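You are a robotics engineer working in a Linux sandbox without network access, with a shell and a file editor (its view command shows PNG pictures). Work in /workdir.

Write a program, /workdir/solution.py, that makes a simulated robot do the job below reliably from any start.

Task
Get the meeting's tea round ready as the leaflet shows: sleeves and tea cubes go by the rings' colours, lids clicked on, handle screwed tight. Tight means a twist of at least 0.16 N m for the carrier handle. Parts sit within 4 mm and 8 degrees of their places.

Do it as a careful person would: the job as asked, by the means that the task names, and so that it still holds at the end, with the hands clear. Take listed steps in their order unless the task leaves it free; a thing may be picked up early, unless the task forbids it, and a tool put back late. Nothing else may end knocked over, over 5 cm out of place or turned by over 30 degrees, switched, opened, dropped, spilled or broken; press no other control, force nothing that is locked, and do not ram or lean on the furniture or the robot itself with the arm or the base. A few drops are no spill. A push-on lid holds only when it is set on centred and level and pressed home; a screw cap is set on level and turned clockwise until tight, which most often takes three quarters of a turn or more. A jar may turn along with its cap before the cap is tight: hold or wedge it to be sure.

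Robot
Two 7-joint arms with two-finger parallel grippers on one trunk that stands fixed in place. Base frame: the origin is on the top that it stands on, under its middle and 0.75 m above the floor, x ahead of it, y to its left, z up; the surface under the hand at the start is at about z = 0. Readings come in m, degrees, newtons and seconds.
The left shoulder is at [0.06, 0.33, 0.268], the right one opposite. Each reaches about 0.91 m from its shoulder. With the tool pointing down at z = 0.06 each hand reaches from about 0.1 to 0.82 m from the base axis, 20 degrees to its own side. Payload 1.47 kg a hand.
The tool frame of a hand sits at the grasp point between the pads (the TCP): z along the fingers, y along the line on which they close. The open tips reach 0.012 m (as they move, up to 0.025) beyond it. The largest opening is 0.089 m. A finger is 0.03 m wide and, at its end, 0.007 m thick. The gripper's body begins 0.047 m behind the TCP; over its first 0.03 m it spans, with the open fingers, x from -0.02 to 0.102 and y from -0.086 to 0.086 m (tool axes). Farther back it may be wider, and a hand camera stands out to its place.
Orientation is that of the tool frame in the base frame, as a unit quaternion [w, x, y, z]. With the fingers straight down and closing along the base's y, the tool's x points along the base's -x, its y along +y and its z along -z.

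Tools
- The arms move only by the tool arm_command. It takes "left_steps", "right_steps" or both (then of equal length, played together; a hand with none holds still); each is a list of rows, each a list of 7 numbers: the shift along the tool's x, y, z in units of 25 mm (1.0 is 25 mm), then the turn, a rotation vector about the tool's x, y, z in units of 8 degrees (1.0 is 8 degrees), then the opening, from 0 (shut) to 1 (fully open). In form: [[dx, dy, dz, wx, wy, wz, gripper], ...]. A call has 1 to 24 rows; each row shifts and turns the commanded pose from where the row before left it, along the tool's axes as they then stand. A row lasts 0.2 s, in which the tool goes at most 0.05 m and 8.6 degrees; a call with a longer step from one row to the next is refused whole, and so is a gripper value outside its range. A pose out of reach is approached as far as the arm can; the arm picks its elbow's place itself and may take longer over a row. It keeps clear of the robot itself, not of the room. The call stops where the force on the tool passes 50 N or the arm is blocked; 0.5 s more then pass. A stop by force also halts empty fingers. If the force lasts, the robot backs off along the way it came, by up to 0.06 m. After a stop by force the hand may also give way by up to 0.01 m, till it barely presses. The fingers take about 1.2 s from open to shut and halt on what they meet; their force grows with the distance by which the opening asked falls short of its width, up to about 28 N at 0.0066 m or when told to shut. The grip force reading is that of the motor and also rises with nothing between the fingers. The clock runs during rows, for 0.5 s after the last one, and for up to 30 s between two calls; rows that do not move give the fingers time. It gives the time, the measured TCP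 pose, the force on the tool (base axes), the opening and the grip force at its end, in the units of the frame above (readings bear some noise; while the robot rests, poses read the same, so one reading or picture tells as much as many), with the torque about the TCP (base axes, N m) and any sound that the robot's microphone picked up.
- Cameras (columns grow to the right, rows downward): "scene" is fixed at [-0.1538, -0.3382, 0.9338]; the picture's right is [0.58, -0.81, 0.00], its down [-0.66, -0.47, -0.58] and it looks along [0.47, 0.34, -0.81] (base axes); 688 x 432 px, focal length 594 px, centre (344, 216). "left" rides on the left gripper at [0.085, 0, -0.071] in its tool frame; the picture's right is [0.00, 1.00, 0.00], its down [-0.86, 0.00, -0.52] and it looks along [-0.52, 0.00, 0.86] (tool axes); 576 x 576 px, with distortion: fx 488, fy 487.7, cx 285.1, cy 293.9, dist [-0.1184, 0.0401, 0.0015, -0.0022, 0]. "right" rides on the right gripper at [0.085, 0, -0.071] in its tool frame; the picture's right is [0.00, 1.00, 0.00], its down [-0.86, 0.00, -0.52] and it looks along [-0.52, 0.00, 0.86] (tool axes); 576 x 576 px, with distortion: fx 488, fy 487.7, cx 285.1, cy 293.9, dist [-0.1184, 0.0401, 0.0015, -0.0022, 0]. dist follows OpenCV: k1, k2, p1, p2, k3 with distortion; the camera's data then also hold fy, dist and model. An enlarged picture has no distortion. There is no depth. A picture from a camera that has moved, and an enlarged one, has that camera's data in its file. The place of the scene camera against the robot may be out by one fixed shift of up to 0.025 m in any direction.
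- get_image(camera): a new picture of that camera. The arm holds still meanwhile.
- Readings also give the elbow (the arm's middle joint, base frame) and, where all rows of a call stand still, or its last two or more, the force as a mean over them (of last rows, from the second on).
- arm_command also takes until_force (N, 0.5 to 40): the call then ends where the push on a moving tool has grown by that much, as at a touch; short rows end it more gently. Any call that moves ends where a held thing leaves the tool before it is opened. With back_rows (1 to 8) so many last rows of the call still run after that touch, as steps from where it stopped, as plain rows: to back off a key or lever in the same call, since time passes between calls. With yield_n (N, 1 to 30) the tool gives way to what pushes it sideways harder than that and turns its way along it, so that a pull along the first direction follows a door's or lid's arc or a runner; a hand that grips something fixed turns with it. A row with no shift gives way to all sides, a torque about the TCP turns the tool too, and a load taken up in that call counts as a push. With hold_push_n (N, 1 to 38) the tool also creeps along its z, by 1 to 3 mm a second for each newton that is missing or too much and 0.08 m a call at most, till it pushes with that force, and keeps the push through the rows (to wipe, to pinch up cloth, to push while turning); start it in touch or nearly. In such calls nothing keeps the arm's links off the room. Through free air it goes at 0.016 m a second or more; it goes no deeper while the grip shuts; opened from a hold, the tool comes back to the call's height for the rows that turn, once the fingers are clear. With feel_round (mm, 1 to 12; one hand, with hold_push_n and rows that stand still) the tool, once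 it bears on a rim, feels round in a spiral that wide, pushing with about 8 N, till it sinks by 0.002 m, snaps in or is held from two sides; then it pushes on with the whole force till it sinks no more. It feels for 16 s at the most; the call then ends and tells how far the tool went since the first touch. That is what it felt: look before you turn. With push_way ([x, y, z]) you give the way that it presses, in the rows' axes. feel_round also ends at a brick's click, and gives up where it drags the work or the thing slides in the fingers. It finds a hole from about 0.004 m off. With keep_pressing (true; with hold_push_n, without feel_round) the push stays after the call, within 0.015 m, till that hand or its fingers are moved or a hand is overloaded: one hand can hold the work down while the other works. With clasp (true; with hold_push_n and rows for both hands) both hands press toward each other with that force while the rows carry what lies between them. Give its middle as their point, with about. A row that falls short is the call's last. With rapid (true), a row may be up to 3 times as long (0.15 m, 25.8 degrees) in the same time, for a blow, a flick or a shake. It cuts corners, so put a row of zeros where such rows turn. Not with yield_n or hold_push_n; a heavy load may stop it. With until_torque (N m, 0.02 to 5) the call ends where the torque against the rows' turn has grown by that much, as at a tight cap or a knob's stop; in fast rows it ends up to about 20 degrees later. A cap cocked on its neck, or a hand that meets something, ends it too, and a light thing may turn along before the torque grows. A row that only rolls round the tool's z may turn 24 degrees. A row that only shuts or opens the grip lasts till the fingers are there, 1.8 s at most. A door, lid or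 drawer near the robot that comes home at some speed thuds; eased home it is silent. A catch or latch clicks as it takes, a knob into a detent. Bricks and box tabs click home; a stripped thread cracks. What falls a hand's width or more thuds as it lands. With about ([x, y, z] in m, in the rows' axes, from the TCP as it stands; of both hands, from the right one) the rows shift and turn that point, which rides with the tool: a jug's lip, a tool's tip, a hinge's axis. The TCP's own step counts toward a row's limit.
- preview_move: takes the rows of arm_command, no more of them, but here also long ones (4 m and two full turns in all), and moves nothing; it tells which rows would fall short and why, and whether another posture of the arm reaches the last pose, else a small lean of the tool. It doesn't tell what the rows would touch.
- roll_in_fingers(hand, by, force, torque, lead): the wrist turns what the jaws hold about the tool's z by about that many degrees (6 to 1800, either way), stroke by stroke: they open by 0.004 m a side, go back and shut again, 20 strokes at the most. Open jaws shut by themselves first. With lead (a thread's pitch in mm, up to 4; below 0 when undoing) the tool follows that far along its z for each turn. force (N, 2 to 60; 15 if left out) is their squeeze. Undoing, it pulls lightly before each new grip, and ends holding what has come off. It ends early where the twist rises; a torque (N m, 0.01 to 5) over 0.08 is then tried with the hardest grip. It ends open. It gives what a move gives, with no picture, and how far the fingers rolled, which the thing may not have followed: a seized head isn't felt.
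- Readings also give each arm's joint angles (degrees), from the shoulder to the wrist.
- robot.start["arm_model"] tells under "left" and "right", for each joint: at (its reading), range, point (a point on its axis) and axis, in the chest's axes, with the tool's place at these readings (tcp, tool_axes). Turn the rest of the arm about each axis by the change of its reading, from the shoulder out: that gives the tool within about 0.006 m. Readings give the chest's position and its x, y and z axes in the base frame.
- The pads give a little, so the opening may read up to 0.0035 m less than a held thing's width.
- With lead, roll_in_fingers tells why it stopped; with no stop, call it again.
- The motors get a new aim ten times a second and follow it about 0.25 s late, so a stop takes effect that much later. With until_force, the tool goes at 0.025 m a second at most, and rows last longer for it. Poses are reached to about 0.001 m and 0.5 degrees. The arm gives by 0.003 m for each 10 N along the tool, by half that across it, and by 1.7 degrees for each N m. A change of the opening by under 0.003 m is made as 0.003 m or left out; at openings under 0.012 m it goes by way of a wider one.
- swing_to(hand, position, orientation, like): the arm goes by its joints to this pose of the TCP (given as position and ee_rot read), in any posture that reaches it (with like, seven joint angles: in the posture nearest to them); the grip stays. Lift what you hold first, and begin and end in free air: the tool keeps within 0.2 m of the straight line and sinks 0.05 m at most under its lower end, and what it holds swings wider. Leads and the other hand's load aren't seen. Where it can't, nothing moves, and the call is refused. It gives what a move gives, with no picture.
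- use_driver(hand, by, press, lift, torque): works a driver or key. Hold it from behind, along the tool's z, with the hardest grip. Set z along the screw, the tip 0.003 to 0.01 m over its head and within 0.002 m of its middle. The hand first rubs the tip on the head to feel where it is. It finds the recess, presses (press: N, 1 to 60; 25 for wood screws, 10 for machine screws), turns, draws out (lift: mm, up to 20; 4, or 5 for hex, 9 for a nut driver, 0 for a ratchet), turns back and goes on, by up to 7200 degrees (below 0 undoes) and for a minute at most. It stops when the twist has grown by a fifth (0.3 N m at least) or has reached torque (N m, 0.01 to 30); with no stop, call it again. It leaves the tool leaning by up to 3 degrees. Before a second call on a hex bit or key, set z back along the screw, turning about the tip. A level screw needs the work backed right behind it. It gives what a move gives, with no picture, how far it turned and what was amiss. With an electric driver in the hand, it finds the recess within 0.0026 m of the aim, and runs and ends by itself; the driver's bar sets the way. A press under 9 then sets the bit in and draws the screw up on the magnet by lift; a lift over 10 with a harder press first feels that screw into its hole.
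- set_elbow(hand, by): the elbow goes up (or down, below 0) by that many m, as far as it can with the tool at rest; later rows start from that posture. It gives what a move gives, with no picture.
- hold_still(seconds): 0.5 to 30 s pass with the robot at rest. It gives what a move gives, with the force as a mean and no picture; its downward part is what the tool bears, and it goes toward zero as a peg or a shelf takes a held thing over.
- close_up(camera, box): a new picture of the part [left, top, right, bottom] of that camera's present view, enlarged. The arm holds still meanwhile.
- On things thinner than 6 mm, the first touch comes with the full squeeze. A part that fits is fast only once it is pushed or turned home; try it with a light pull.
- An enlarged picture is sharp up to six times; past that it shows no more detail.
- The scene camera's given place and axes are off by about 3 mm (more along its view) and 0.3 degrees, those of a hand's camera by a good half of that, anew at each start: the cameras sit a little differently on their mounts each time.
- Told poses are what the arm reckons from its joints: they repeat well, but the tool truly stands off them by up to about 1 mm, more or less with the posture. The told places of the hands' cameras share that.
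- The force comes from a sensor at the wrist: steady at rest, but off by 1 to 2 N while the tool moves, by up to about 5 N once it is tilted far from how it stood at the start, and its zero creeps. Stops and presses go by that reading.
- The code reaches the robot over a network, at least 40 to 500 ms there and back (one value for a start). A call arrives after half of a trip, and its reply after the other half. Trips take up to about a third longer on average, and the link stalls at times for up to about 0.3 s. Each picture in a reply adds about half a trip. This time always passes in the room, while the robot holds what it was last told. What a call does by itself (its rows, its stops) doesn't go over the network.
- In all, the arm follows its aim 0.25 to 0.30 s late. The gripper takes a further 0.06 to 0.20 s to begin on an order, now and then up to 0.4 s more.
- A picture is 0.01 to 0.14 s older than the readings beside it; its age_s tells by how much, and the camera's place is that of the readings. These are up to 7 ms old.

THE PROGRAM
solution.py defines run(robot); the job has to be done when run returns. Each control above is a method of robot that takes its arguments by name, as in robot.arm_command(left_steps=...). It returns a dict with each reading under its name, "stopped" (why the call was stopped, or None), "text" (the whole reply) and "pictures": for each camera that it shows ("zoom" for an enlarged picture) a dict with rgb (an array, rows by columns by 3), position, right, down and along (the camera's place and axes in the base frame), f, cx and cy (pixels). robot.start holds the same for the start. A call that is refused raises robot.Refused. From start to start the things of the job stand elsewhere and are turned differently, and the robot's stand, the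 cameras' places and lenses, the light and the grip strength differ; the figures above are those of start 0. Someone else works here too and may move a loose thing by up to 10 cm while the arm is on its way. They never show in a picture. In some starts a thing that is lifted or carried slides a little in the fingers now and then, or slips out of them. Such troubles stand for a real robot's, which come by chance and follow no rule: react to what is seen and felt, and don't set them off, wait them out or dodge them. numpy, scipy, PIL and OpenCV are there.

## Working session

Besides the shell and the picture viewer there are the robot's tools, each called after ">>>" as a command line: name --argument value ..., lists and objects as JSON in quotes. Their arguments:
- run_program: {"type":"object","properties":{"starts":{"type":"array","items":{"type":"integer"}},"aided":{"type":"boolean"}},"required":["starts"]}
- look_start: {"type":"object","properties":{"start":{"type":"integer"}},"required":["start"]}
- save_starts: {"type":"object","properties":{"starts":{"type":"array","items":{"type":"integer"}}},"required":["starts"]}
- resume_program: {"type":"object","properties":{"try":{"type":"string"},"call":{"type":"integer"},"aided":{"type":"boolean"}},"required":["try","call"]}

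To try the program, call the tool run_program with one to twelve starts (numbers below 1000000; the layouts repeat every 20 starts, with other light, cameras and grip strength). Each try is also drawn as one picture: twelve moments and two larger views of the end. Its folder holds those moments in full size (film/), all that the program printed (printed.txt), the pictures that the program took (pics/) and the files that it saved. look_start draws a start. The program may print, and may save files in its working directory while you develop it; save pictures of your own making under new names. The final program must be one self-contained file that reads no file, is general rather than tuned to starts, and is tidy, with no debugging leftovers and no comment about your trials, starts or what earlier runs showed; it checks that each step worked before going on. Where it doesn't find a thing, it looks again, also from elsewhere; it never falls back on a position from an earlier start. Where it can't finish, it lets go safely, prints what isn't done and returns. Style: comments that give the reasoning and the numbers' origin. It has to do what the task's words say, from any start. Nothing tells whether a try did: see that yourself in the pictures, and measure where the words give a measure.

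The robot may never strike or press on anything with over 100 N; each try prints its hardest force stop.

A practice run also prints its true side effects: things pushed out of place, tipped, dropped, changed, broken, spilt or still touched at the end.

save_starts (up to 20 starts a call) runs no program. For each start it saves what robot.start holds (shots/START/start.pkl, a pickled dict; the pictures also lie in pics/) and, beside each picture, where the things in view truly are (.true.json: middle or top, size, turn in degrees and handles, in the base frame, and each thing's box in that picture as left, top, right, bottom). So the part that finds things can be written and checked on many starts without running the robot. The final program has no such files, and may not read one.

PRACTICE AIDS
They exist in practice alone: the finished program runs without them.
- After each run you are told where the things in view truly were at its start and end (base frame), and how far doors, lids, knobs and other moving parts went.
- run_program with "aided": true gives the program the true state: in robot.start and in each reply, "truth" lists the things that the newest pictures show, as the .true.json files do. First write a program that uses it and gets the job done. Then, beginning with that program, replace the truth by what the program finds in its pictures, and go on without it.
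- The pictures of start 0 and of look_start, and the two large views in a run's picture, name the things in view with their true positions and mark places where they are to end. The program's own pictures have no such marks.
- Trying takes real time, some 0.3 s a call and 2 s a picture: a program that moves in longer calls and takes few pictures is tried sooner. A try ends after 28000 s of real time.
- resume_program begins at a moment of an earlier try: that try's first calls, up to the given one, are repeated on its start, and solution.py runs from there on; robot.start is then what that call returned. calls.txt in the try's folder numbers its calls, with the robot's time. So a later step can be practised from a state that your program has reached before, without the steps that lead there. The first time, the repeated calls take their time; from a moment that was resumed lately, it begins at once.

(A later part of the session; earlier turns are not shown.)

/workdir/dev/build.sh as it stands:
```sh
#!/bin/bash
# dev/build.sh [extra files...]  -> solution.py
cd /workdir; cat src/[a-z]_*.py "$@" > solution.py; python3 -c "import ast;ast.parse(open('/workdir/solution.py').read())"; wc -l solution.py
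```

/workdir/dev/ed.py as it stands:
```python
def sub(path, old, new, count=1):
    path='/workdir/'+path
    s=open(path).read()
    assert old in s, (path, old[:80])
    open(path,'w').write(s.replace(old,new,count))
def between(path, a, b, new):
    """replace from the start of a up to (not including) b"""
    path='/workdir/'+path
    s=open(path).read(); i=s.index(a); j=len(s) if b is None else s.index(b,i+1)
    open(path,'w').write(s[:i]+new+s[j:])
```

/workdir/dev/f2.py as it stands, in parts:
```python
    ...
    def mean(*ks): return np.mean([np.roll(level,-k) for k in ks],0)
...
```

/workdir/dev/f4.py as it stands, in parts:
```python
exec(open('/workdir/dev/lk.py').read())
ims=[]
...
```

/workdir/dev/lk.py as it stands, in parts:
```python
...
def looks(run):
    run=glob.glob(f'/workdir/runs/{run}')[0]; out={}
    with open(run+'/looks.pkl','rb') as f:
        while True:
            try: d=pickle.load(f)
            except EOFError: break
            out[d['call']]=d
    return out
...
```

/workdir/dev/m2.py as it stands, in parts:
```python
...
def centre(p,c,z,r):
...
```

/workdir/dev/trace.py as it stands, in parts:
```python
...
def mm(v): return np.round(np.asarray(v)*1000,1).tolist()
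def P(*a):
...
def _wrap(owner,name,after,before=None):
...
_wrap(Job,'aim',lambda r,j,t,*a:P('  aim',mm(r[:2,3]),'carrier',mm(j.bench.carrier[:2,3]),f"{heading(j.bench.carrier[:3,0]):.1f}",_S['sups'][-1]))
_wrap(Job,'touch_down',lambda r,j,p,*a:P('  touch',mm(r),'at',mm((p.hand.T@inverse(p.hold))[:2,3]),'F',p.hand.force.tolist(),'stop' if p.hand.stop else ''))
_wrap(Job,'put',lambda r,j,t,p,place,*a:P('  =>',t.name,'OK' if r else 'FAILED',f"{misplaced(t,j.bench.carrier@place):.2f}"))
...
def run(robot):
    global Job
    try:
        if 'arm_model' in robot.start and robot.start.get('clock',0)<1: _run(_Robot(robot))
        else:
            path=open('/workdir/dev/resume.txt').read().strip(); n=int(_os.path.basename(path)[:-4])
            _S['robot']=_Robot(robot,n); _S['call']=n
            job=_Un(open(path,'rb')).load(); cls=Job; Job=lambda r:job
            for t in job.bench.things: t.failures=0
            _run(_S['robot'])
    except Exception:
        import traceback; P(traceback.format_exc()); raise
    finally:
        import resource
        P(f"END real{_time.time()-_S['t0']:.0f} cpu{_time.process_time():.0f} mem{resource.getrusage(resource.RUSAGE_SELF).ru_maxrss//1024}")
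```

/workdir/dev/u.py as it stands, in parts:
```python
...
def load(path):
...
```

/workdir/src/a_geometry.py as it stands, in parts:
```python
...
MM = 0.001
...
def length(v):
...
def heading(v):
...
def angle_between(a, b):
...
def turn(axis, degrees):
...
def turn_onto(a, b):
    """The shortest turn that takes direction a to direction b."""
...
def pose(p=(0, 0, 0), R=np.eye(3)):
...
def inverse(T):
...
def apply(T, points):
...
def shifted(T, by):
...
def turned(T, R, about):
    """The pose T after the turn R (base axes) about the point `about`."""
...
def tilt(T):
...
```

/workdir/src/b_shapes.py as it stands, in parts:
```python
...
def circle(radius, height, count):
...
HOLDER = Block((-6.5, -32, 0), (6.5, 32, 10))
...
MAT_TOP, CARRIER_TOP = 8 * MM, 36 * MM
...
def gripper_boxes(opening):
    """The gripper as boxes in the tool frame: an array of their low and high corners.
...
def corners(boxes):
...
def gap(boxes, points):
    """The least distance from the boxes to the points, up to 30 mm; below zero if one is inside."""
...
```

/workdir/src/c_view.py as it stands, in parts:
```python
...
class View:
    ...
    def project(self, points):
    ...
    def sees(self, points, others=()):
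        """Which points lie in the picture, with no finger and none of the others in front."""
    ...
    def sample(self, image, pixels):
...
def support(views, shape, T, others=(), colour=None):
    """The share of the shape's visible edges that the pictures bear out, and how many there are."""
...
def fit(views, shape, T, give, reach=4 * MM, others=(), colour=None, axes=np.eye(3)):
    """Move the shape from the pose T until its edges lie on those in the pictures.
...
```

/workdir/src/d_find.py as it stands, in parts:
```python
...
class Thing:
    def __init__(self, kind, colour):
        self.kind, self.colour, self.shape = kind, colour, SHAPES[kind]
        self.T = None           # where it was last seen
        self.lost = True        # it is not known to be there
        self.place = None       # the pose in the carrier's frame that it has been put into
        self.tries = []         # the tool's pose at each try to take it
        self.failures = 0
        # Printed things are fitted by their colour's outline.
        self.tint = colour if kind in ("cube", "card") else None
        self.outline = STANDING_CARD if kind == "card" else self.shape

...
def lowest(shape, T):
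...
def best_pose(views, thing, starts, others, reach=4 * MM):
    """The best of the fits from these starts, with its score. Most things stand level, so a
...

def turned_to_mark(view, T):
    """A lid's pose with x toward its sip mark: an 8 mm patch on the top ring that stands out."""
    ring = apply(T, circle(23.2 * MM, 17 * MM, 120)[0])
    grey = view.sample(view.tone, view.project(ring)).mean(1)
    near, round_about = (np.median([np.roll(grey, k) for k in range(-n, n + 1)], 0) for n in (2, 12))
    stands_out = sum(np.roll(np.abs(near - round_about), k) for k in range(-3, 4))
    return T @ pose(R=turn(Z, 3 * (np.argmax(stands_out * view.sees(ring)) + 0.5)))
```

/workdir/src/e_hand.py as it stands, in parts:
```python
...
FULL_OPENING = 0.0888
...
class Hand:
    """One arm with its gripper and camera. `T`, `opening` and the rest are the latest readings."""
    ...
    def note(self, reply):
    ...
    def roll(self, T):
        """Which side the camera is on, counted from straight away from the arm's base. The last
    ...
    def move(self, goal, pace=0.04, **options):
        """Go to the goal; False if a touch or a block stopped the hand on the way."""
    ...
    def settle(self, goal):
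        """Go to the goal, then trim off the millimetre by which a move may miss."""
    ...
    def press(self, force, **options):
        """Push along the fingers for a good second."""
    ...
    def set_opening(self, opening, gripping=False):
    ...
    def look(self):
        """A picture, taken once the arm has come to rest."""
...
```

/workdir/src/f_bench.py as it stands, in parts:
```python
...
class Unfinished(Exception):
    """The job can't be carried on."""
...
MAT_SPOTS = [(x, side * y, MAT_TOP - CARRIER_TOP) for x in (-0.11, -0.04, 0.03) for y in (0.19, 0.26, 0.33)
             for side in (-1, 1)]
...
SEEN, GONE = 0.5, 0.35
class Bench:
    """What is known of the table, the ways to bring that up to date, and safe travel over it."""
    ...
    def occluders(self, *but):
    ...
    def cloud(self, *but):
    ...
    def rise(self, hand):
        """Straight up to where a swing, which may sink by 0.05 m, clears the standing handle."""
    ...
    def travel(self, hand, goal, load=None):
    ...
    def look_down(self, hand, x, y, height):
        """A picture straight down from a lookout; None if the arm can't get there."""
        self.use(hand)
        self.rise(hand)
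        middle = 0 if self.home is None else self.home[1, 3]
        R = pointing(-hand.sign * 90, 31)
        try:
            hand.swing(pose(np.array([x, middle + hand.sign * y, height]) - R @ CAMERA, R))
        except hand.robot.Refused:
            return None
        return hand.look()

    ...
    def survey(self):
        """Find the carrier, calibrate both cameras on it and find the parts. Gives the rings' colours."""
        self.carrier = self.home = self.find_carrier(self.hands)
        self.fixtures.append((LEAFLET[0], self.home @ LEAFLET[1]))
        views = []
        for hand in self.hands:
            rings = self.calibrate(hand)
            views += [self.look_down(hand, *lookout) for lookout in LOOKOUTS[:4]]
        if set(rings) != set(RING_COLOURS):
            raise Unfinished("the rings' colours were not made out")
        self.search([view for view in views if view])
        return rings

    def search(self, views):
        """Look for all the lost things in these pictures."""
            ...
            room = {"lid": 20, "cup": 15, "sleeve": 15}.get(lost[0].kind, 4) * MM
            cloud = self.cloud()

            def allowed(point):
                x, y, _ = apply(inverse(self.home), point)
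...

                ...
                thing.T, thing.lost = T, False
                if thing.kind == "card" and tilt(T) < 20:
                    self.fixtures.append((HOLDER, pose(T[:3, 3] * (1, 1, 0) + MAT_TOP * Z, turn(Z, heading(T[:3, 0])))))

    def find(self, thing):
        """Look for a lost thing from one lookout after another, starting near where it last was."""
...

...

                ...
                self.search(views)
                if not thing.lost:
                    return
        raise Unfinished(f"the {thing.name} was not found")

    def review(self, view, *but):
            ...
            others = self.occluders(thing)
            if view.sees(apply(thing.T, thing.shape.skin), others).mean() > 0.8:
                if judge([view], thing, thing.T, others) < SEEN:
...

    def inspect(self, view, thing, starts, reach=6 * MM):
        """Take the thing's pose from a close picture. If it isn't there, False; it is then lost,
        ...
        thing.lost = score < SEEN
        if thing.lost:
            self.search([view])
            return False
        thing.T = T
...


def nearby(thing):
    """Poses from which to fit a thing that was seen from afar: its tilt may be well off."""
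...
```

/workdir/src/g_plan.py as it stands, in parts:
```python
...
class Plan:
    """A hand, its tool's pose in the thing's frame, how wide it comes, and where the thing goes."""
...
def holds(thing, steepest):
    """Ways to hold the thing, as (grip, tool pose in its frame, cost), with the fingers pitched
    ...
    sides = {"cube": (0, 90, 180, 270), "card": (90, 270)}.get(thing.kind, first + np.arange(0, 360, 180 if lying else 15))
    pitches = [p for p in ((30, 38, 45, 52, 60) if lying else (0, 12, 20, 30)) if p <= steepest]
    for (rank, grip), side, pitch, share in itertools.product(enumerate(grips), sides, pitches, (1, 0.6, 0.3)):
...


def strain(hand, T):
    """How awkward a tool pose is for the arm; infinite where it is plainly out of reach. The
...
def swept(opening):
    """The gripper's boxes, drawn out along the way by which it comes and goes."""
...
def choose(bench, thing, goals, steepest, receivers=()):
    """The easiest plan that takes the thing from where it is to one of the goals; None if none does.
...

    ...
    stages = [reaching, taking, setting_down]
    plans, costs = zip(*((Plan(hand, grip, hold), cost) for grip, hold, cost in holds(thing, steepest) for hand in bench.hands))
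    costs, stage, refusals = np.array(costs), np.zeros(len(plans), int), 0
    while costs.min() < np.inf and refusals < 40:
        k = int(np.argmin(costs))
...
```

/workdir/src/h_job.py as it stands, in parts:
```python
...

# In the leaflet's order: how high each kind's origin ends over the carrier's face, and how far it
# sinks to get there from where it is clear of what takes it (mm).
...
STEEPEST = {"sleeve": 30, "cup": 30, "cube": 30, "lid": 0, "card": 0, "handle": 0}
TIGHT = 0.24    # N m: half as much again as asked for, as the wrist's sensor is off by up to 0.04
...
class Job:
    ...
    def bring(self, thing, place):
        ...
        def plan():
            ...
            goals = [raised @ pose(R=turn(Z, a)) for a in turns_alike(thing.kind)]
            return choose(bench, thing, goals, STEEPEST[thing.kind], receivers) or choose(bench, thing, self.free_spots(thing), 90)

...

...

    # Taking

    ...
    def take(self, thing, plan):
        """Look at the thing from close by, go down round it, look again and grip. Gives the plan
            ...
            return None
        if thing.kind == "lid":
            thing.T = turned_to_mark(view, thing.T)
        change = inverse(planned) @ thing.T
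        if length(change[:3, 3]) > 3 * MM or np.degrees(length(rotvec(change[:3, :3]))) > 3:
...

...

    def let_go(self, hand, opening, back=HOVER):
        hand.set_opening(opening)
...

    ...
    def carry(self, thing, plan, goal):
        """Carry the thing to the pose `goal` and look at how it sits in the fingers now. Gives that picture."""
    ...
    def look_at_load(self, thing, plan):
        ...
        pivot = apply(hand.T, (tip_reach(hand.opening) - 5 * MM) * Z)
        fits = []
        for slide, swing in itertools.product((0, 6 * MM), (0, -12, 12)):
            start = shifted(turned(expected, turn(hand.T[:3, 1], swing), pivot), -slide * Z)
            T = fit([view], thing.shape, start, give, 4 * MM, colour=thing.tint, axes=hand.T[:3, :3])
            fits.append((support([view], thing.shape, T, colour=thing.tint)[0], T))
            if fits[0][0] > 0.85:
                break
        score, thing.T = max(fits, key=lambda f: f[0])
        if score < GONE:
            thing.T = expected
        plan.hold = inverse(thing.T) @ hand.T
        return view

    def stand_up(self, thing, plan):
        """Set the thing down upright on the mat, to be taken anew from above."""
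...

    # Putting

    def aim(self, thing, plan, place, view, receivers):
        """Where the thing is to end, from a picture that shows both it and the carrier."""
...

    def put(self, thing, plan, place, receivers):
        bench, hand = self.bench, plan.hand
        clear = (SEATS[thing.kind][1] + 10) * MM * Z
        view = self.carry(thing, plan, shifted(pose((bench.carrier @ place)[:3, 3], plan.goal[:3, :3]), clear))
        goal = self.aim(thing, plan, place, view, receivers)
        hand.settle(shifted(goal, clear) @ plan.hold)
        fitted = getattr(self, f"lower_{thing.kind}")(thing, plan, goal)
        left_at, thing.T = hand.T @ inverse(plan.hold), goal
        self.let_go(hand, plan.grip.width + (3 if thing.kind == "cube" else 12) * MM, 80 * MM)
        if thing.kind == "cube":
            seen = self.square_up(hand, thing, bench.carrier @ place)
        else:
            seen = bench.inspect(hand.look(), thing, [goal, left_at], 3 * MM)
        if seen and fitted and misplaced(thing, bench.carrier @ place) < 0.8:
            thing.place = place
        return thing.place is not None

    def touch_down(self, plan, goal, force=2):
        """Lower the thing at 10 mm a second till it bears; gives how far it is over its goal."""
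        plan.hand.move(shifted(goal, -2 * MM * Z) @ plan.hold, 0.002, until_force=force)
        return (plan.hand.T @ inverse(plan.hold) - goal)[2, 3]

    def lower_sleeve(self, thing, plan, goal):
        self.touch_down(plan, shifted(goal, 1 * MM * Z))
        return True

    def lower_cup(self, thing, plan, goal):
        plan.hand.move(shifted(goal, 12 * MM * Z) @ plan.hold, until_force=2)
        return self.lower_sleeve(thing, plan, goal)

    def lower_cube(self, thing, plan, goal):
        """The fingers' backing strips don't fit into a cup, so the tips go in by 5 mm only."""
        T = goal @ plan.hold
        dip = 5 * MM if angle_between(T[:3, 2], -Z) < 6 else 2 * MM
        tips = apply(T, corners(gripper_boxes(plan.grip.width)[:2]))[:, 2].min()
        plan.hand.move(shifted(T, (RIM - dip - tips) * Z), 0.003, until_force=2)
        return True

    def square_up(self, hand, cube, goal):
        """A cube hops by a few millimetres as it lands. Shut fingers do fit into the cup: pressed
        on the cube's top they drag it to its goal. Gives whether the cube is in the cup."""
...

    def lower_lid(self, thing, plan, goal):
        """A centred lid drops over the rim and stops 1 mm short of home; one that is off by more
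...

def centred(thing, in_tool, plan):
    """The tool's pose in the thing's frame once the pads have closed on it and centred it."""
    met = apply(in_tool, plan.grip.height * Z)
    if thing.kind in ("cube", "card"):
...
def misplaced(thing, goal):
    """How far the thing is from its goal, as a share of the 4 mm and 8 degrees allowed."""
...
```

```bash
cd /workdir && cat > /tmp/e.py <<'EOF'
import sys; sys.path.insert(0,'/workdir/dev')
from ed import *
between('src/d_find.py','def turned_to_mark',None,'''def turned_to_mark(view, T):
    """A lid's pose with x toward its sip mark, a pale patch on 24 degrees of its top ring. None
    where a highlight drowns the mark: it is a fifth brighter at least, and nothing else is."""
    ring = apply(T, circle(23.2 * MM, 17 * MM, 120)[0])
    level = np.log(view.sample(view.rgb, view.project(ring)).mean(1) + 5)

    def step(side):
        return np.mean([np.roll(level, side * k) - np.roll(level, side * (k + 4)) for k in (1, 2, 3)], 0)

    paler = np.minimum(step(-1), step(1)) * view.sees(ring)
    return T @ pose(R=turn(Z, 3 * (np.argmax(paler) + 0.5))) if paler.max() > 0.2 else None


''')
sub('src/g_plan.py','''    plans, costs = zip(*((Plan(hand, grip, hold), cost) for grip, hold, cost in holds(thing, steepest) for hand in bench.hands))
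    costs, stage, refusals = np.array(costs), np.zeros(len(plans), int), 0
    while costs.min() < np.inf and refusals < 40:''','''    ways = list(itertools.product(holds(thing, steepest), bench.hands))
    plans = [Plan(hand, grip, hold) for (grip, hold, _), hand in ways]
    costs, stage, refusals = np.array([cost for (_, _, cost), _ in ways]), np.zeros(len(plans), int), 0
    while costs.min(initial=np.inf) < np.inf and refusals < 40:''')
sub('src/f_bench.py','''        self.rise(hand)
        middle = 0''','''        self.rise(hand)
        if hand.asked < FULL_OPENING:
            hand.set_opening(FULL_OPENING)      # so that the fingers hide the least
        middle = 0''')
sub('src/f_bench.py','''            cloud = self.cloud()

            def allowed''','''            cloud = np.vstack([apply(T, shape.skin) for shape, T in self.occluders()])

            def allowed''')
sub('src/f_bench.py','''                if thing.kind == "card" and tilt(T) < 20:
''','''                if thing.kind == "card" and tilt(T) < 20 and not thing.tries:
                    self.fixtures = [fixture for fixture in self.fixtures if fixture[0] is not HOLDER]
''')
sub('src/f_bench.py','''                if not thing.lost:
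                    return
        raise Unfinished(f"the {thing.name} was not found")
''','''                if not thing.lost:
                    return True
        return False
''')
sub('src/f_bench.py','''            if view.sees(apply(thing.T, thing.shape.skin), others).mean() > 0.8:''','''            if view.sees(apply(thing.T, thing.shape.skin), others).mean() > 0.97:''')
sub('src/d_find.py','''        self.failures = 0
''','''        self.failures = 0
        self.missed = False     # it was sought everywhere in vain
''')
sub('src/h_job.py','''            if thing.lost:
                bench.find(thing)
            try:''','''            # A thing whose place isn't known might be run into, so it is sought at once.
            for other in bench.things:
                if other.lost and (other is thing or not other.missed):
                    other.missed = not bench.find(other)
            if thing.lost:
                raise Unfinished(f"the {thing.name} was not found")
            try:''')
sub('src/h_job.py','''        if thing.kind == "lid":
            thing.T = turned_to_mark(view, thing.T)
''','''        if thing.kind == "lid":
            self.find_mark(chosen.hand, thing, view)
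''')
sub('src/h_job.py','''    def let_go(self''','''    def find_mark(self, hand, lid, view):
        """Turn the lid's pose to its sip mark. A look from a little aside moves the highlights."""
        over = hand.T
        for aside in (35 * Y, -35 * Y, -35 * X, None):
            marked = turned_to_mark(view, lid.T)
            if marked is not None or aside is None:
                lid.T = lid.T if marked is None else marked
                break
            self.bench.travel(hand, over @ pose(aside * MM))
            view = hand.look()
            lid.T = best_pose([view], lid, [lid.T], self.bench.occluders(lid))[1]
        if length(hand.T[:3, 3] - over[:3, 3]) > 5 * MM:
            self.bench.travel(hand, over)

    def let_go(self''')
between('src/h_job.py','        fits = []\n','        plan.hold = inverse(thing.T) @ hand.T','''        fits = []
        for swing, slide in itertools.product((0, -12, 12), (0, 3, 6, 10)):
            start = shifted(turned(expected, turn(hand.T[:3, 1], swing), pivot), -slide * MM * Z)
            T = fit([view], thing.shape, start, give, 4 * MM, colour=thing.tint, axes=hand.T[:3, :3])
            fits.append((support([view], thing.shape, T, colour=thing.tint)[0] - 0.01 * (len(fits) > 0), T))
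            if fits[-1][0] > 0.95:
                break
        score, thing.T = max(fits, key=lambda f: f[0])
        if score < GONE:
            thing.T = expected
        marked = turned_to_mark(view, thing.T) if thing.kind == "lid" else None
        if marked is not None and angle_between(marked[:3, 0], thing.T[:3, 0]) < 40:
            thing.T = marked
''')
between('src/h_job.py','    def put(self','    def lower_cube','''    def put(self, thing, plan, place, receivers):
        bench, hand = self.bench, plan.hand
        clear = (SEATS[thing.kind][1] + 10) * MM * Z
        view = self.carry(thing, plan, shifted(pose((bench.carrier @ place)[:3, 3], plan.goal[:3, :3]), clear))
        for tries_left in (2, 1, 0):
            goal = self.aim(thing, plan, place, view, receivers)
            hand.settle(shifted(goal, clear) @ plan.hold)
            entered = self.enter(thing, plan, goal, feel=not tries_left)
            if entered or not tries_left:
                break
            hand.move(shifted(goal, clear) @ plan.hold)
            view = self.look_at_load(thing, plan)
        fast = {"lid": self.click_on, "handle": self.screw_on}.get(thing.kind, lambda hand: True)
        fitted = entered and fast(hand)
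        left_at, thing.T = hand.T @ inverse(plan.hold), goal
        self.let_go(hand, plan.grip.width + (3 if thing.kind == "cube" else 12) * MM, 80 * MM)
        if thing.kind == "cube":
            seen = self.square_up(hand, thing, bench.carrier @ place)
        else:
            seen = bench.inspect(hand.look(), thing, [goal, left_at], 3 * MM)
        if seen and fitted and misplaced(thing, bench.carrier @ place) < 0.8:
            thing.place = place
        return thing.place is not None

    def enter(self, thing, plan, goal, feel):
        """Lower the thing into its place; whether it went in. Feeling round for the way in comes
        last, as it may drag a cup or the carrier along."""
        hand = plan.hand
        if thing.kind == "cube":
            return self.lower_cube(plan, goal)
        if thing.kind == "cup":
            hand.move(shifted(goal, 12 * MM * Z) @ plan.hold, until_force=2)
        # At 10 mm a second till it bears. Soft things aren't pushed past their goal.
        hand.move(shifted(goal, (-1 if plan.grip.wall else -2) * MM * Z) @ plan.hold, 0.002, until_force=2.5)

        def went_in():
            return (hand.T @ inverse(plan.hold) - goal)[2, 3] < SEATS[thing.kind][2] * MM

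        if not went_in() and not plan.grip.wall:
            hand.press(8, feel_round=3) if feel else hand.press(5)
        if thing.kind == "lid" and went_in() and not feel:
            # Once it is clicked on, a lid that has slid round in the fingers can't be set right.
            self.look_at_load(thing, plan)
            return angle_between(thing.T[:3, 0], goal[:3, 0]) < 5
        return went_in()

''')
sub('src/h_job.py','def lower_cube(self, thing, plan, goal)','def lower_cube(self, plan, goal)')
between('src/h_job.py','    def lower_lid(self','\n\ndef centred','''    def click_on(self, hand):
        """Lids click at 10 to 26 N."""
        hand.heard = ""
        for force in (12, 18, 25, 32, 38):
            if "snap" not in hand.heard:
                hand.press(force)
        return "snap" in hand.heard

    def screw_on(self, hand):
        """Three turns make the handle tight. A stop within the first two is not that."""
        rolled = 0
        for _ in range(4):
            reply = hand.note(hand.robot.roll_in_fingers(hand=hand.side, by=1440, force=25, torque=TIGHT, lead=1.25))
            rolled += reply["fingers rolled"]
            if "torque" in hand.stop:
                return rolled > 720
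        return False
''')
between('src/h_job.py',"# In the leaflet's order","RIM =",'''# In the leaflet's order, in mm: how high each kind's origin ends over the carrier's face, how far
# it sinks to get there from where it is clear of what takes it, and from how near it counts as
# having gone in. A centred lid stops 1 mm short of home, one that is off by 2 mm bears on the rim
# 3 mm higher. The handle slips 12 mm over the stud before its thread starts.
SEATS = {"sleeve": (-6, 6, 2.5), "cup": (-22, 44, 2.5), "cube": (-5, 55, 0), "lid": (33.5, 4.5, 2.2),
         "card": (0, 12, 2.5), "handle": (0, 16.5, 8)}
''')
sub('dev/trace.py',"""_wrap(Job,'touch_down',lambda r,j,p,*a:P('  touch',mm(r),'at',""","""_wrap(Job,'enter',lambda r,j,t,p,goal,**k:t.kind=='cube' or P('  enter',r,mm((p.hand.T@inverse(p.hold)-goal)[2,3]),'at',""")
sub('dev/trace.py',"""            return r
        return g""","""            if name=='roll_in_fingers': P('      ',r['text'][:330].replace('\\n',' | '))
            return r
        return g""")
EOF
python3 /tmp/e.py && dev/build.sh dev/trace.py && python3 dev/names.py | head; ls runs/015_start0/states | sort -n | tail -3
```

```text
1746 solution.py
unused local edges across
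unused local edges rings
unused local sample self
unused local residuals T
unused local white_balance face
unused local ring_colour ring
unused local hung rim
unused local hung centre
unused local cube_poses middle
unused local rough T
425.pkl
450.pkl
493.pkl
```

```bash
cd /workdir && sed -i 's/for t in job.bench.things: t.failures=0/for t in job.bench.things:\n                for k,v in vars(Thing(t.kind,t.colour)).items(): t.__dict__.setdefault(k,v)\n                t.failures=0/' dev/trace.py && dev/build.sh dev/trace.py && echo /workdir/runs/015_start0/states/493.pkl > dev/resume.txt
```

```text
1748 solution.py
```

>>> resume_program --try "015_start0" --call 493 --aided true

```text
start 0: the program crashed; ended at 730 s after 0 calls; force stops 0; side effects: none; picture: runs/016_start0/film.png
truly, at the start (base frame, m): green cup sleeve middle [0.357, 0.21, 0.022], turned -90.0 degrees; small tea cup middle [0.452, 0.305, 0.038], turned -90.0 degrees; green tea cube middle [0.288, -0.171, 0.02], turned 130.0 degrees; red cup sleeve middle [0.452, -0.11, 0.022], turned -90.0 degrees; small tea cup middle [0.237, -0.317, 0.038], turned 61.0 degrees; red tea cube middle [0.21, 0.183, 0.02], turned -133.0 degrees; yellow cup sleeve middle [0.357, -0.11, 0.022], turned -90.0 degrees; small tea cup middle [0.357, 0.305, 0.038], turned -90.0 degrees; yellow tea cube middle [0.247, 0.338, 0.02], turned 25.0 degrees; blue cup sleeve middle [0.452, 0.21, 0.022], turned -90.0 degrees; small tea cup middle [0.439, -0.192, 0.038], turned 75.0 degrees; blue tea cube middle [0.229, -0.119, 0.02], turned 124.0 degrees; room card middle [0.222, 0.1, 0.031], turned -90.0 degrees; cup lid middle [0.452, 0.4, 0.017], turned -90.0 degrees; cup lid middle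 [0.482, -0.305, 0.017], turned 180.0 degrees; cup lid middle [0.345, 0.388, 0.017], turned -179.0 degrees
truly, at the end (base frame, m): green cup sleeve middle [0.431, 0.097, 0.044], turned -91.0 degrees; small tea cup middle [0.431, 0.097, 0.044], turned -120.0 degrees; red cup sleeve middle [0.431, 0.002, 0.044], turned -75.0 degrees; yellow cup sleeve middle [0.335, 0.097, 0.044], turned -63.0 degrees; small tea cup middle [0.335, 0.097, 0.044], turned -135.0 degrees; blue cup sleeve middle [0.335, 0.001, 0.044], turned -89.0 degrees; small tea cup middle [0.431, 0.003, 0.044], turned 91.0 degrees; room card middle [0.282, 0.05, 0.059], turned -90.0 degrees; cup lid middle [0.431, 0.097, 0.078], turned -92.0 degrees; cup lid middle [0.431, 0.003, 0.078], turned -140.0 degrees; cup lid middle [0.335, 0.097, 0.078], turned -88.0 degrees; cup lid middle [0.335, 0.002, 0.078], turned -91.0 degrees; carrier handle middle [0.24, 0.029, 0.023], turned -24.0 degrees; cup carrier middle [0.376, 0.05, 0.029], turned -90.0 degrees; grey work board middle [0.347, 0.05, 0.01], turned -90.0 degrees; tea towel middle [0.446, 0.765, 0.003], its own corners [[0.32, 0.865, 0.001], [0.319, 0.859, 0.003], [0.327, 0.86, 0.004], [0.33, 0.863, 0.007]], 26% lying open
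Traceback (most recent call last):
  File "solution.py", line 1743, in run
    _run(_S['robot'])
    ~~~~^^^^^^^^^^^^^
  File "solution.py", line 1639, in run
    job.run()
    ~~~~~~~^^
  File "solution.py", line 1337, in run
    self.step([thing for thing in self.bench.things if thing.kind == kind])
    ~~~~~~~~~^^^^^^^^^^^^^^^^^^^^^^^^^^^^^^^^^^^^^^^^^^^^^^^^^^^^^^^^^^^^^^
  File "solution.py", line 1357, in step
    done = self.bring(thing, self.place_for(thing, things))
  File "solution.py", line 1685, in g
    if before: before(*a,**k)
               ~~~~~~^^^^^^^^
  File "solution.py", line 1728, in _save
    with open(f"states/{_S['call']}.pkl",'wb') as f: _Pk(f).dump(j)
                                                     ~~~~~~~~~~~^^^
_pickle.PicklingError: Can't pickle <class '<run_path>.Job'>: import of module '<run_path>' failed
```

```bash
cd /workdir && sed -i 's/cls=Job; Job=lambda r:job/Job.__init__=lambda s,r:s.__dict__.update(job.__dict__)/; /^    global Job$/d' dev/trace.py && dev/build.sh dev/trace.py
```

```text
1747 solution.py
```

>>> resume_program --try "015_start0" --call 493 --aided true

```text
start 0: the program ran to its end; ended at 737 s after 1 calls; force stops 0; side effects: none; picture: runs/017_start0/film.png
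truly, at the start (base frame, m): green cup sleeve middle [0.357, 0.21, 0.022], turned -90.0 degrees; small tea cup middle [0.452, 0.305, 0.038], turned -90.0 degrees; green tea cube middle [0.288, -0.171, 0.02], turned 130.0 degrees; red cup sleeve middle [0.452, -0.11, 0.022], turned -90.0 degrees; small tea cup middle [0.237, -0.317, 0.038], turned 61.0 degrees; red tea cube middle [0.21, 0.183, 0.02], turned -133.0 degrees; yellow cup sleeve middle [0.357, -0.11, 0.022], turned -90.0 degrees; small tea cup middle [0.357, 0.305, 0.038], turned -90.0 degrees; yellow tea cube middle [0.247, 0.338, 0.02], turned 25.0 degrees; blue cup sleeve middle [0.452, 0.21, 0.022], turned -90.0 degrees; small tea cup middle [0.439, -0.192, 0.038], turned 75.0 degrees; blue tea cube middle [0.229, -0.119, 0.02], turned 124.0 degrees; room card middle [0.222, 0.1, 0.031], turned -90.0 degrees; cup lid middle [0.452, 0.4, 0.017], turned -90.0 degrees; cup lid middle [0.482, -0.305, 0.017], turned 180.0 degrees; cup lid middle [0.345, 0.388, 0.017], turned -179.0 degrees
truly, at the end (base frame, m): green cup sleeve middle [0.431, 0.097, 0.044], turned -91.0 degrees; small tea cup middle [0.431, 0.097, 0.044], turned -120.0 degrees; red cup sleeve middle [0.431, 0.002, 0.044], turned -75.0 degrees; yellow cup sleeve middle [0.335, 0.097, 0.044], turned -63.0 degrees; blue cup sleeve middle [0.335, 0.001, 0.044], turned -89.0 degrees; small tea cup middle [0.431, 0.003, 0.044], turned 91.0 degrees; room card middle [0.282, 0.05, 0.059], turned -90.0 degrees; cup lid middle [0.431, 0.097, 0.078], turned -92.0 degrees; cup lid middle [0.431, 0.003, 0.078], turned -140.0 degrees; cup lid middle [0.335, 0.097, 0.078], turned -88.0 degrees; cup lid middle [0.335, 0.002, 0.078], turned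 -91.0 degrees; carrier handle middle [0.24, 0.029, 0.023], turned -24.0 degrees; wireless charging pad middle [0.36, -0.575, 0.005], turned -90.0 degrees; mobile phone middle [0.35, -0.715, 0.004], turned -6.0 degrees; tea towel middle [0.446, 0.765, 0.003], its own corners [[0.32, 0.865, 0.001], [0.319, 0.859, 0.003], [0.327, 0.86, 0.004], [0.33, 0.863, 0.007]], 26% lying open
Not finished: the handle could not be put into its place.
```

```bash
cd /workdir; cut -c1-400 runs/017_start0/trace.txt
```

```text
   0 bring handle call 493
   0 plan handle NONE cpu0.0 
   0 plan handle NONE cpu0.8 
   0   take FAILED handle
   0 bring handle call 493
   0 plan handle NONE cpu0.0 
   0 plan handle NONE cpu0.8 
   0   take FAILED handle
   0 bring handle call 493
   0 plan handle NONE cpu0.0 
   0 plan handle NONE cpu0.7 
   0   take FAILED handle
   0 bring handle call 493
   0 plan handle NONE cpu0.0 
   0 plan handle NONE cpu0.8 
   0   take FAILED handle
   0 bring handle call 493
   0 plan handle NONE cpu0.0 
   0 plan handle NONE cpu0.8 
   0   take FAILED handle
 737 END real11 cpu4 mem99
```

```bash
cd /workdir && cat > dev/st.py <<'EOF'
exec(open('/workdir/dev/lk.py').read())
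class _Un(pickle.Unpickler):
    def persistent_load(s,k): return None if k=='robot' else globals()[k]
def state(run,call):
    j=_Un(open(glob.glob(f'/workdir/runs/{run}')[0]+f'/states/{call}.pkl','rb')).load()
    for t in j.bench.things:
        for k,v in vars(Thing(t.kind,t.colour)).items(): t.__dict__.setdefault(k,v)
    return j
Hand.can_follow=lambda s,g:True
Bench.use=lambda s,h:None
def top(bench,extra=(),centre=(.3,.05),half=.2,px=800):
    im=np.full((px,px,3),255,np.uint8)
    def put(P,c):
        for p in P: cv2.circle(im,(int(px/2-(p[1]-centre[1])/half*px/2),int(px/2-(p[0]-centre[0])/half*px/2)),1,c,-1)
    put(bench.cloud(),(90,90,90))
    for P,c in extra: put(P,c)
    return im
EOF
cat > dev/f5.py <<'EOF'
exec(open('/workdir/dev/st.py').read())
j=state('015_start0',493); b=j.bench; h=[t for t in b.things if t.kind=='handle'][0]
print(h.T)
cloud=b.cloud(h); floor=np.clip(lowest(h.shape,h.T),0,MAT_TOP)
for grip,hold,cost in holds(h,90):
    T=h.T@hold
    hs=apply(T,corners(gripper_boxes(grip.width)))[:,2]
    own=apply(inverse(hold),h.shape.skin)
    r=[f"{strain(k,T):.1f}" for k in b.hands]
    room=gap(swept(grip.width+8*MM),apply(inverse(T),cloud))
    if grip.height<0.05 or 1:
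      if cost%1 in (0,) or 1: print(f"h{grip.height*1000:.0f} c{cost:.1f} lean{angle_between(T[:3,2],-Z):.0f}",np.round(T[:3,2],1),'camz',f"{T[2,0]:.1f}",r,f"room{room*1000:.1f} tips{hs[:32].min()*1000:.1f} rest{hs[32:].min()*1000:.0f} own{gap(gripper_boxes(grip.width+4*MM),own)*1000:.1f} {gap(swept(grip.width+8*MM),own)*1000:.1f}")
EOF
python3 dev/f5.py | awk 'NR<5 || (/^h55/ && /c(1.0|1.5|2.0|2.2|2.7|3.2|3.6|4.1) /)' | head -60
```

```text
[[ 0.0006 -0.9491  0.3149  0.2199]
 [ 0.0014  0.3149  0.9491 -0.0311]
 [-1.     -0.0001  0.0015  0.0233]
 [ 0.      0.      0.      1.    ]]
h55 c1.0 lean60 [-0.3 -0.8 -0.5] camz 0.9 ['5.1', 'inf'] room-21.3 tips6.0 rest21 own-4.4 -4.4
h55 c1.0 lean120 [-0.3 -0.8  0.5] camz 0.9 ['inf', 'inf'] room-19.6 tips-5.0 rest-160 own-4.1 -4.1
h55 c2.2 lean60 [-0.3 -0.8 -0.5] camz 0.9 ['5.1', 'inf'] room-18.5 tips7.6 rest23 own-1.2 -1.2
h55 c2.2 lean120 [-0.3 -0.8  0.5] camz 0.9 ['inf', 'inf'] room-19.6 tips-6.6 rest-161 own-0.9 -0.9
h55 c1.5 lean45 [-0.2 -0.7 -0.7] camz 0.7 ['3.9', 'inf'] room-25.3 tips6.8 rest35 own2.7 4.7
h55 c1.5 lean135 [-0.2 -0.7  0.7] camz 0.7 ['inf', 'inf'] room-18.0 tips-8.7 rest-209 own2.7 4.7
h55 c2.7 lean45 [-0.2 -0.7 -0.7] camz 0.7 ['3.9', 'inf'] room-23.0 tips9.1 rest37 own2.7 4.7
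h55 c2.7 lean135 [-0.2 -0.7  0.7] camz 0.7 ['inf', 'inf'] room-15.9 tips-11.0 rest-211 own2.7 4.7
h55 c3.6 lean45 [-0.2 -0.7 -0.7] camz 0.7 ['3.9', 'inf'] room-20.6 tips10.8 rest39 own2.7 4.7
h55 c3.6 lean135 [-0.2 -0.7  0.7] camz 0.7 ['inf', 'inf'] room-15.0 tips-12.7 rest-213 own2.7 4.7
h55 c2.0 lean30 [-0.2 -0.5 -0.9] camz 0.5 ['2.6', 'inf'] room-13.9 tips8.8 rest42 own2.7 4.7
h55 c2.0 lean150 [-0.2 -0.5  0.9] camz 0.5 ['inf', 'inf'] room6.1 tips-10.3 rest-242 own2.7 4.7
h55 c3.2 lean30 [-0.2 -0.5 -0.9] camz 0.5 ['2.6', 'inf'] room-11.4 tips11.5 rest45 own2.7 4.7
h55 c3.2 lean150 [-0.2 -0.5  0.9] camz 0.5 ['inf', 'inf'] room8.3 tips-13.1 rest-245 own2.7 4.7
h55 c4.1 lean30 [-0.2 -0.5 -0.9] camz 0.5 ['2.6', 'inf'] room-9.1 tips13.6 rest47 own2.7 4.7
h55 c4.1 lean150 [-0.2 -0.5  0.9] camz 0.5 ['inf', 'inf'] room8.7 tips-15.2 rest-247 own2.7 4.7
h55 c1.0 lean120 [-0.3 -0.8  0.5] camz -0.9 ['inf', 'inf'] room-11.3 tips-5.0 rest-160 own-4.1 -4.1
h55 c1.0 lean60 [-0.3 -0.8 -0.5] camz -0.9 ['6.0', '5.8'] room-21.3 tips6.0 rest-34 own-4.4 -4.4
h55 c2.2 lean120 [-0.3 -0.8  0.5] camz -0.9 ['inf', 'inf'] room-8.8 tips-6.6 rest-161 own-0.9 -0.9
h55 c2.2 lean60 [-0.3 -0.8 -0.5] camz -0.9 ['6.0', '5.8'] room-19.6 tips7.6 rest-32 own-1.2 -1.2
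h55 c1.5 lean135 [-0.2 -0.7  0.7] camz -0.7 ['inf', 'inf'] room3.6 tips-8.7 rest-209 own2.7 4.7
h55 c1.5 lean45 [-0.2 -0.7 -0.7] camz -0.7 ['4.7', '4.3'] room-25.3 tips6.8 rest-3 own2.7 4.7
h55 c2.7 lean135 [-0.2 -0.7  0.7] camz -0.7 ['inf', 'inf'] room3.6 tips-11.0 rest-211 own2.7 4.7
h55 c2.7 lean45 [-0.2 -0.7 -0.7] camz -0.7 ['4.7', '4.3'] room-23.0 tips9.1 rest-0 own2.7 4.7
h55 c3.6 lean135 [-0.2 -0.7  0.7] camz -0.7 ['inf', 'inf'] room3.6 tips-12.7 rest-213 own2.7 4.7
h55 c3.6 lean45 [-0.2 -0.7 -0.7] camz -0.7 ['4.7', '4.3'] room-20.6 tips10.8 rest1 own2.7 4.7
h55 c2.0 lean150 [-0.2 -0.5  0.9] camz -0.5 ['inf', 'inf'] room8.7 tips-10.3 rest-242 own2.7 4.7
h55 c2.0 lean30 [-0.2 -0.5 -0.9] camz -0.5 ['3.5', '2.7'] room-13.9 tips8.8 rest30 own2.7 4.7
h55 c3.2 lean150 [-0.2 -0.5  0.9] camz -0.5 ['inf', 'inf'] room8.7 tips-13.1 rest-245 own2.7 4.7
h55 c3.2 lean30 [-0.2 -0.5 -0.9] camz -0.5 ['3.5', '2.7'] room-11.4 tips11.5 rest33 own2.7 4.7
h55 c4.1 lean150 [-0.2 -0.5  0.9] camz -0.5 ['inf', 'inf'] room8.7 tips-15.2 rest-247 own2.7 4.7
h55 c4.1 lean30 [-0.2 -0.5 -0.9] camz -0.5 ['3.5', '2.7'] room-9.1 tips13.6 rest35 own2.7 4.7
```

```bash
cd /workdir && cat > /tmp/e.py <<'EOF'
import sys; sys.path.insert(0,'/workdir/dev')
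from ed import *
sub('src/g_plan.py','(30, 38, 45, 52, 60) if lying','(30, 38, 45, 52, 60, 75, 90, 105) if lying')
between('src/h_job.py','            return choose(bench, thing, goals, STEEPEST','    # Taking','''            # What can't go straight to its place is first stood up on the mat, and what lies too
            # hemmed in for that is first laid down in the open.
            return (choose(bench, thing, goals, STEEPEST[thing.kind], receivers)
                    or choose(bench, thing, self.free_spots(thing, 0), 60)
                    or tilt(thing.T) > 45 and choose(bench, thing, self.free_spots(thing, tilt(thing.T)), 105) or None)

        for _ in range(3):
            chosen = self.take(thing, plan)
            if chosen is None:
                return False
            if length(apply(inverse(bench.carrier), chosen.goal[:3, 3])[:2]) < 0.11:
                return self.put(thing, chosen, place, receivers)
            if not self.set_down(thing, chosen):
                return False
        return False

    def free_spots(self, thing, lean):
        """Poses on the mat with room all round, in which the thing leans by so much. One that lies
        has its top toward the robot, from where a hand is best placed to stand it up."""
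        cloud = self.bench.cloud(thing)[:, :2]
        spots = sorted(apply(self.bench.home, MAT_SPOTS), key=lambda p: length(p - thing.middle))
        spots = [p for p in spots if np.linalg.norm(cloud - p[:2], axis=1).min() > 0.03 + thing.shape.size / 2][:6]
        if lean == 0:
            turns = [turn(Z, a) for a in range(0, 360, 20)]
        else:
            turns = [turn(Z, a - heading(thing.T[:3, 2])) @ thing.T[:3, :3] for a in range(120, 241, 20)]
        poses = [pose(p - R @ thing.shape.middle, R) for p in spots for R in turns]
        return [shifted(T, (MAT_TOP - lowest(thing.shape, T)) * Z) for T in poses]

''')
between('src/h_job.py','    def stand_up','    # Putting','''    def set_down(self, thing, plan):
        """Set the thing down on the mat, to be taken anew; whether it stays as it was left."""
        hand = plan.hand
        self.carry(thing, plan, shifted(plan.goal, 15 * MM * Z))
        T = turned(thing.T, turn_onto(thing.T[:3, 2], plan.goal[:3, 2]), thing.middle)
        T = shifted(T, (MAT_TOP - lowest(thing.shape, T)) * Z)
        hand.settle(shifted(T, 10 * MM * Z) @ plan.hold)
        hand.move(shifted(T, -3 * MM * Z) @ plan.hold, 0.002, until_force=2.5)
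        thing.T = hand.T @ inverse(plan.hold)
        self.let_go(hand, plan.opening)
        return self.bench.inspect(hand.look(), thing, nearby(thing)) and abs(tilt(thing.T) - tilt(T)) < 15

''')
EOF
python3 /tmp/e.py && dev/build.sh dev/trace.py && cat > dev/f6.py <<'EOF'
exec(open('/workdir/dev/st.py').read())
j=state('015_start0',493); b=j.bench; h=[t for t in b.things if t.kind=='handle'][0]
def show_plan(r,t):
    if r is None: print('none'); return
    G=t.T@r.hold; Rr=r.goal@r.hold
    print(r.hand.side,f"h{r.grip.height*1000:.0f} lean{angle_between(G[:3,2],-Z):.0f}/{angle_between(Rr[:3,2],-Z):.0f} roll{r.hand.roll(G):.0f}/{r.hand.roll(Rr):.0f} camz {G[2,0]:.1f}/{Rr[2,0]:.1f} open{r.opening*1000:.0f} goal{np.round(r.goal[:2,3]*1000)} {heading(r.goal[:3,2]):.0f}")
t=time.time(); r=choose(b,h,j.free_spots(h,tilt(h.T)),105); show_plan(r,h); print(time.time()-t)
h.T=r.goal
t=time.time(); r=choose(b,h,j.free_spots(h,0),60); show_plan(r,h); print(time.time()-t)
EOF
python3 dev/f6.py
```

```text
1761 solution.py
right h40 lean0/0 roll9/83 camz 0.0/0.0 open32 goal[ 303. -196.] 120
0.4007680416107178
right h55 lean30/60 roll78/33 camz -0.5/0.9 open32 goal[ 412. -142.] 0
1.9480271339416504
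```

>>> resume_program --try "015_start0" --call 493 --aided true

```text
start 0: the program ran to its end; ended at 918 s after 69 calls; force stops 0; side effects: none; picture: runs/018_start0/film.png
truly, at the start (base frame, m): green cup sleeve middle [0.357, 0.21, 0.022], turned -90.0 degrees; small tea cup middle [0.452, 0.305, 0.038], turned -90.0 degrees; green tea cube middle [0.288, -0.171, 0.02], turned 130.0 degrees; red cup sleeve middle [0.452, -0.11, 0.022], turned -90.0 degrees; small tea cup middle [0.237, -0.317, 0.038], turned 61.0 degrees; red tea cube middle [0.21, 0.183, 0.02], turned -133.0 degrees; yellow cup sleeve middle [0.357, -0.11, 0.022], turned -90.0 degrees; small tea cup middle [0.357, 0.305, 0.038], turned -90.0 degrees; yellow tea cube middle [0.247, 0.338, 0.02], turned 25.0 degrees; blue cup sleeve middle [0.452, 0.21, 0.022], turned -90.0 degrees; small tea cup middle [0.439, -0.192, 0.038], turned 75.0 degrees; blue tea cube middle [0.229, -0.119, 0.02], turned 124.0 degrees; room card middle [0.222, 0.1, 0.031], turned -90.0 degrees; cup lid middle [0.452, 0.4, 0.017], turned -90.0 degrees; cup lid middle [0.482, -0.305, 0.017], turned 180.0 degrees; cup lid middle [0.345, 0.388, 0.017], turned -179.0 degrees
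truly, at the end (base frame, m): green cup sleeve middle [0.432, 0.093, 0.044], turned -95.0 degrees; red cup sleeve middle [0.424, -0.002, 0.044], turned -80.0 degrees; yellow cup sleeve middle [0.337, 0.101, 0.044], turned -68.0 degrees; blue cup sleeve middle [0.328, 0.006, 0.044], turned -94.0 degrees; small tea cup middle [0.424, -0.002, 0.044], turned 86.0 degrees; room card middle [0.28, 0.059, 0.059], turned -95.0 degrees; cup lid middle [0.432, 0.094, 0.078], turned -96.0 degrees; cup lid middle [0.424, -0.002, 0.078], turned -145.0 degrees; cup lid middle [0.336, 0.101, 0.078], turned -92.0 degrees; cup lid middle [0.329, 0.006, 0.078], turned -96.0 degrees; carrier handle middle [0.38, 0.05, 0.1], turned -86.0 degrees; wireless charging pad middle [0.36, -0.575, 0.005], turned -90.0 degrees; mobile phone middle [0.35, -0.715, 0.004], turned -6.0 degrees; tea towel middle [0.446, 0.765, 0.003], its own corners [[0.32, 0.865, 0.001], [0.319, 0.859, 0.003], [0.327, 0.86, 0.004], [0.33, 0.863, 0.007]], 26% lying open
```

```bash
cd /workdir; cut -c1-400 runs/018_start0/trace.txt
```

```text
   0 bring handle call 493
   0 plan handle NONE cpu0.0 
   0 plan handle NONE cpu0.6 
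   0 plan handle right lean0/0 roll9/83 open32 goal[303, -196] cpu0.4 
 734   inspect#497 handle 0.85 @[240,29,23] t89 err[0.0,0.2,-0.4] tt88 
 739   inspect#500 handle 0.96 @[240,29,22] t89 err[-0.2,0.3,-0.5] tt88 
 747   load#506 handle 0.96 @[271,-141,39] t90 err[-0.5,0.3,-0.8] tt90 w 17.2 moved [0.5, -0.4, 0.1]
 759   inspect#515 handle 0.95 @[273,-141,22] t89 err[0.0,0.2,-0.8] tt88 
 759 plan handle NONE cpu0.0 
 759 plan handle right lean29/60 roll78/33 open32 goal[412, -142] cpu1.8 
 764   inspect#519 handle 0.93 @[273,-141,22] t89 err[0.0,-0.2,-0.5] tt88 
 769   inspect#522 handle 0.97 @[273,-141,23] t88 err[-0.2,-0.0,-0.3] tt88 
 778   load#528 handle 0.36 @[412,-141,85] t1 err[-0.2,0.3,-0.5] tt1 w 17.6 moved [-0.0, -0.6, 0.7]
 787   inspect#535 handle 0.93 @[411,-141,72] t0 err[0.1,0.6,-0.2] tt0 
 787 plan handle right lean0/0 roll18/10 open46 goal[382, 50] cpu0.0 
 793   inspect#540 handle 0.82 @[411,-142,72] t0 err[0.2,0.1,-0.2] tt0 
 799   inspect#543 handle 0.89 @[411,-142,71] t0 err[-0.1,-0.3,-1.2] tt0 
 807   load#549 handle 0.96 @[382,50,126] t0 err[-0.0,-0.1,-0.6] tt0 w 31.6 moved [0.3, 0.2, -0.0]
 807   aim [382.1, 49.6] carrier [382.1, 49.6] 0.0 0.85
 816   enter True 3.4 at [381.6, 49.0] F [0.2, -0.1, 0.8] stop
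 881    #555 roll_in_fingers by=1440 force=25 torque=0.24 lead=1.25 |  fingers rolled=920.0 strokes=6 [379.8, 48.4, 165.3] w 47.2 F [-0.2, -0.4, 0.3] M -0.01
 881        clock: 881.1 | left_position: [0.2497, 0.5804, 0.32] | left_ee_rot: [0.0, 0.985, 0.174, 0.0] | left_force: [-0.1, 0.7, 1.0] | left_mean force: [0.0, 0.76, 0.99] | left_moment: [-0.12, 0.0, 0.0] | left_width: 0.064 | left_gripper_force: 0.1 | left_joint angles: [-50.5, -32.4, -1.8, 131.3, -1.0, 81.1, -31.7] | left_elbow: [-0.013, 0.2439, 0.5438] | r
 908    #556 roll_in_fingers by=1440 force=25 torque=0.24 lead=1.25 | the twist at the wrist rose to the torque asked for fingers rolled=132.0 strokes=3 [380.6, 49.0, 165.6] w 46.8 F [0.3, -0.6, 0.3] M -0.01
 908        clock: 907.5 | left_position: [0.2497, 0.5804, 0.32] | left_ee_rot: [0.0, 0.985, 0.174, 0.0] | left_force: [0.0, 1.1, 1.1] | left_mean force: [-0.07, 0.88, 1.05] | left_moment: [-0.18, 0.02, 0.0] | left_width: 0.064 | left_gripper_force: 0.1 | left_joint angles: [-50.5, -32.4, -1.8, 131.3, -1.0, 81.1, -31.7] | left_elbow: [-0.013, 0.2439, 0.5438]
 911   inspect#560 handle 0.95 @[380,50,100] t0 err[-0.2,0.2,-0.3] tt0 
 911   => handle OK 0.61
 918 END real397 cpu5 mem128
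```

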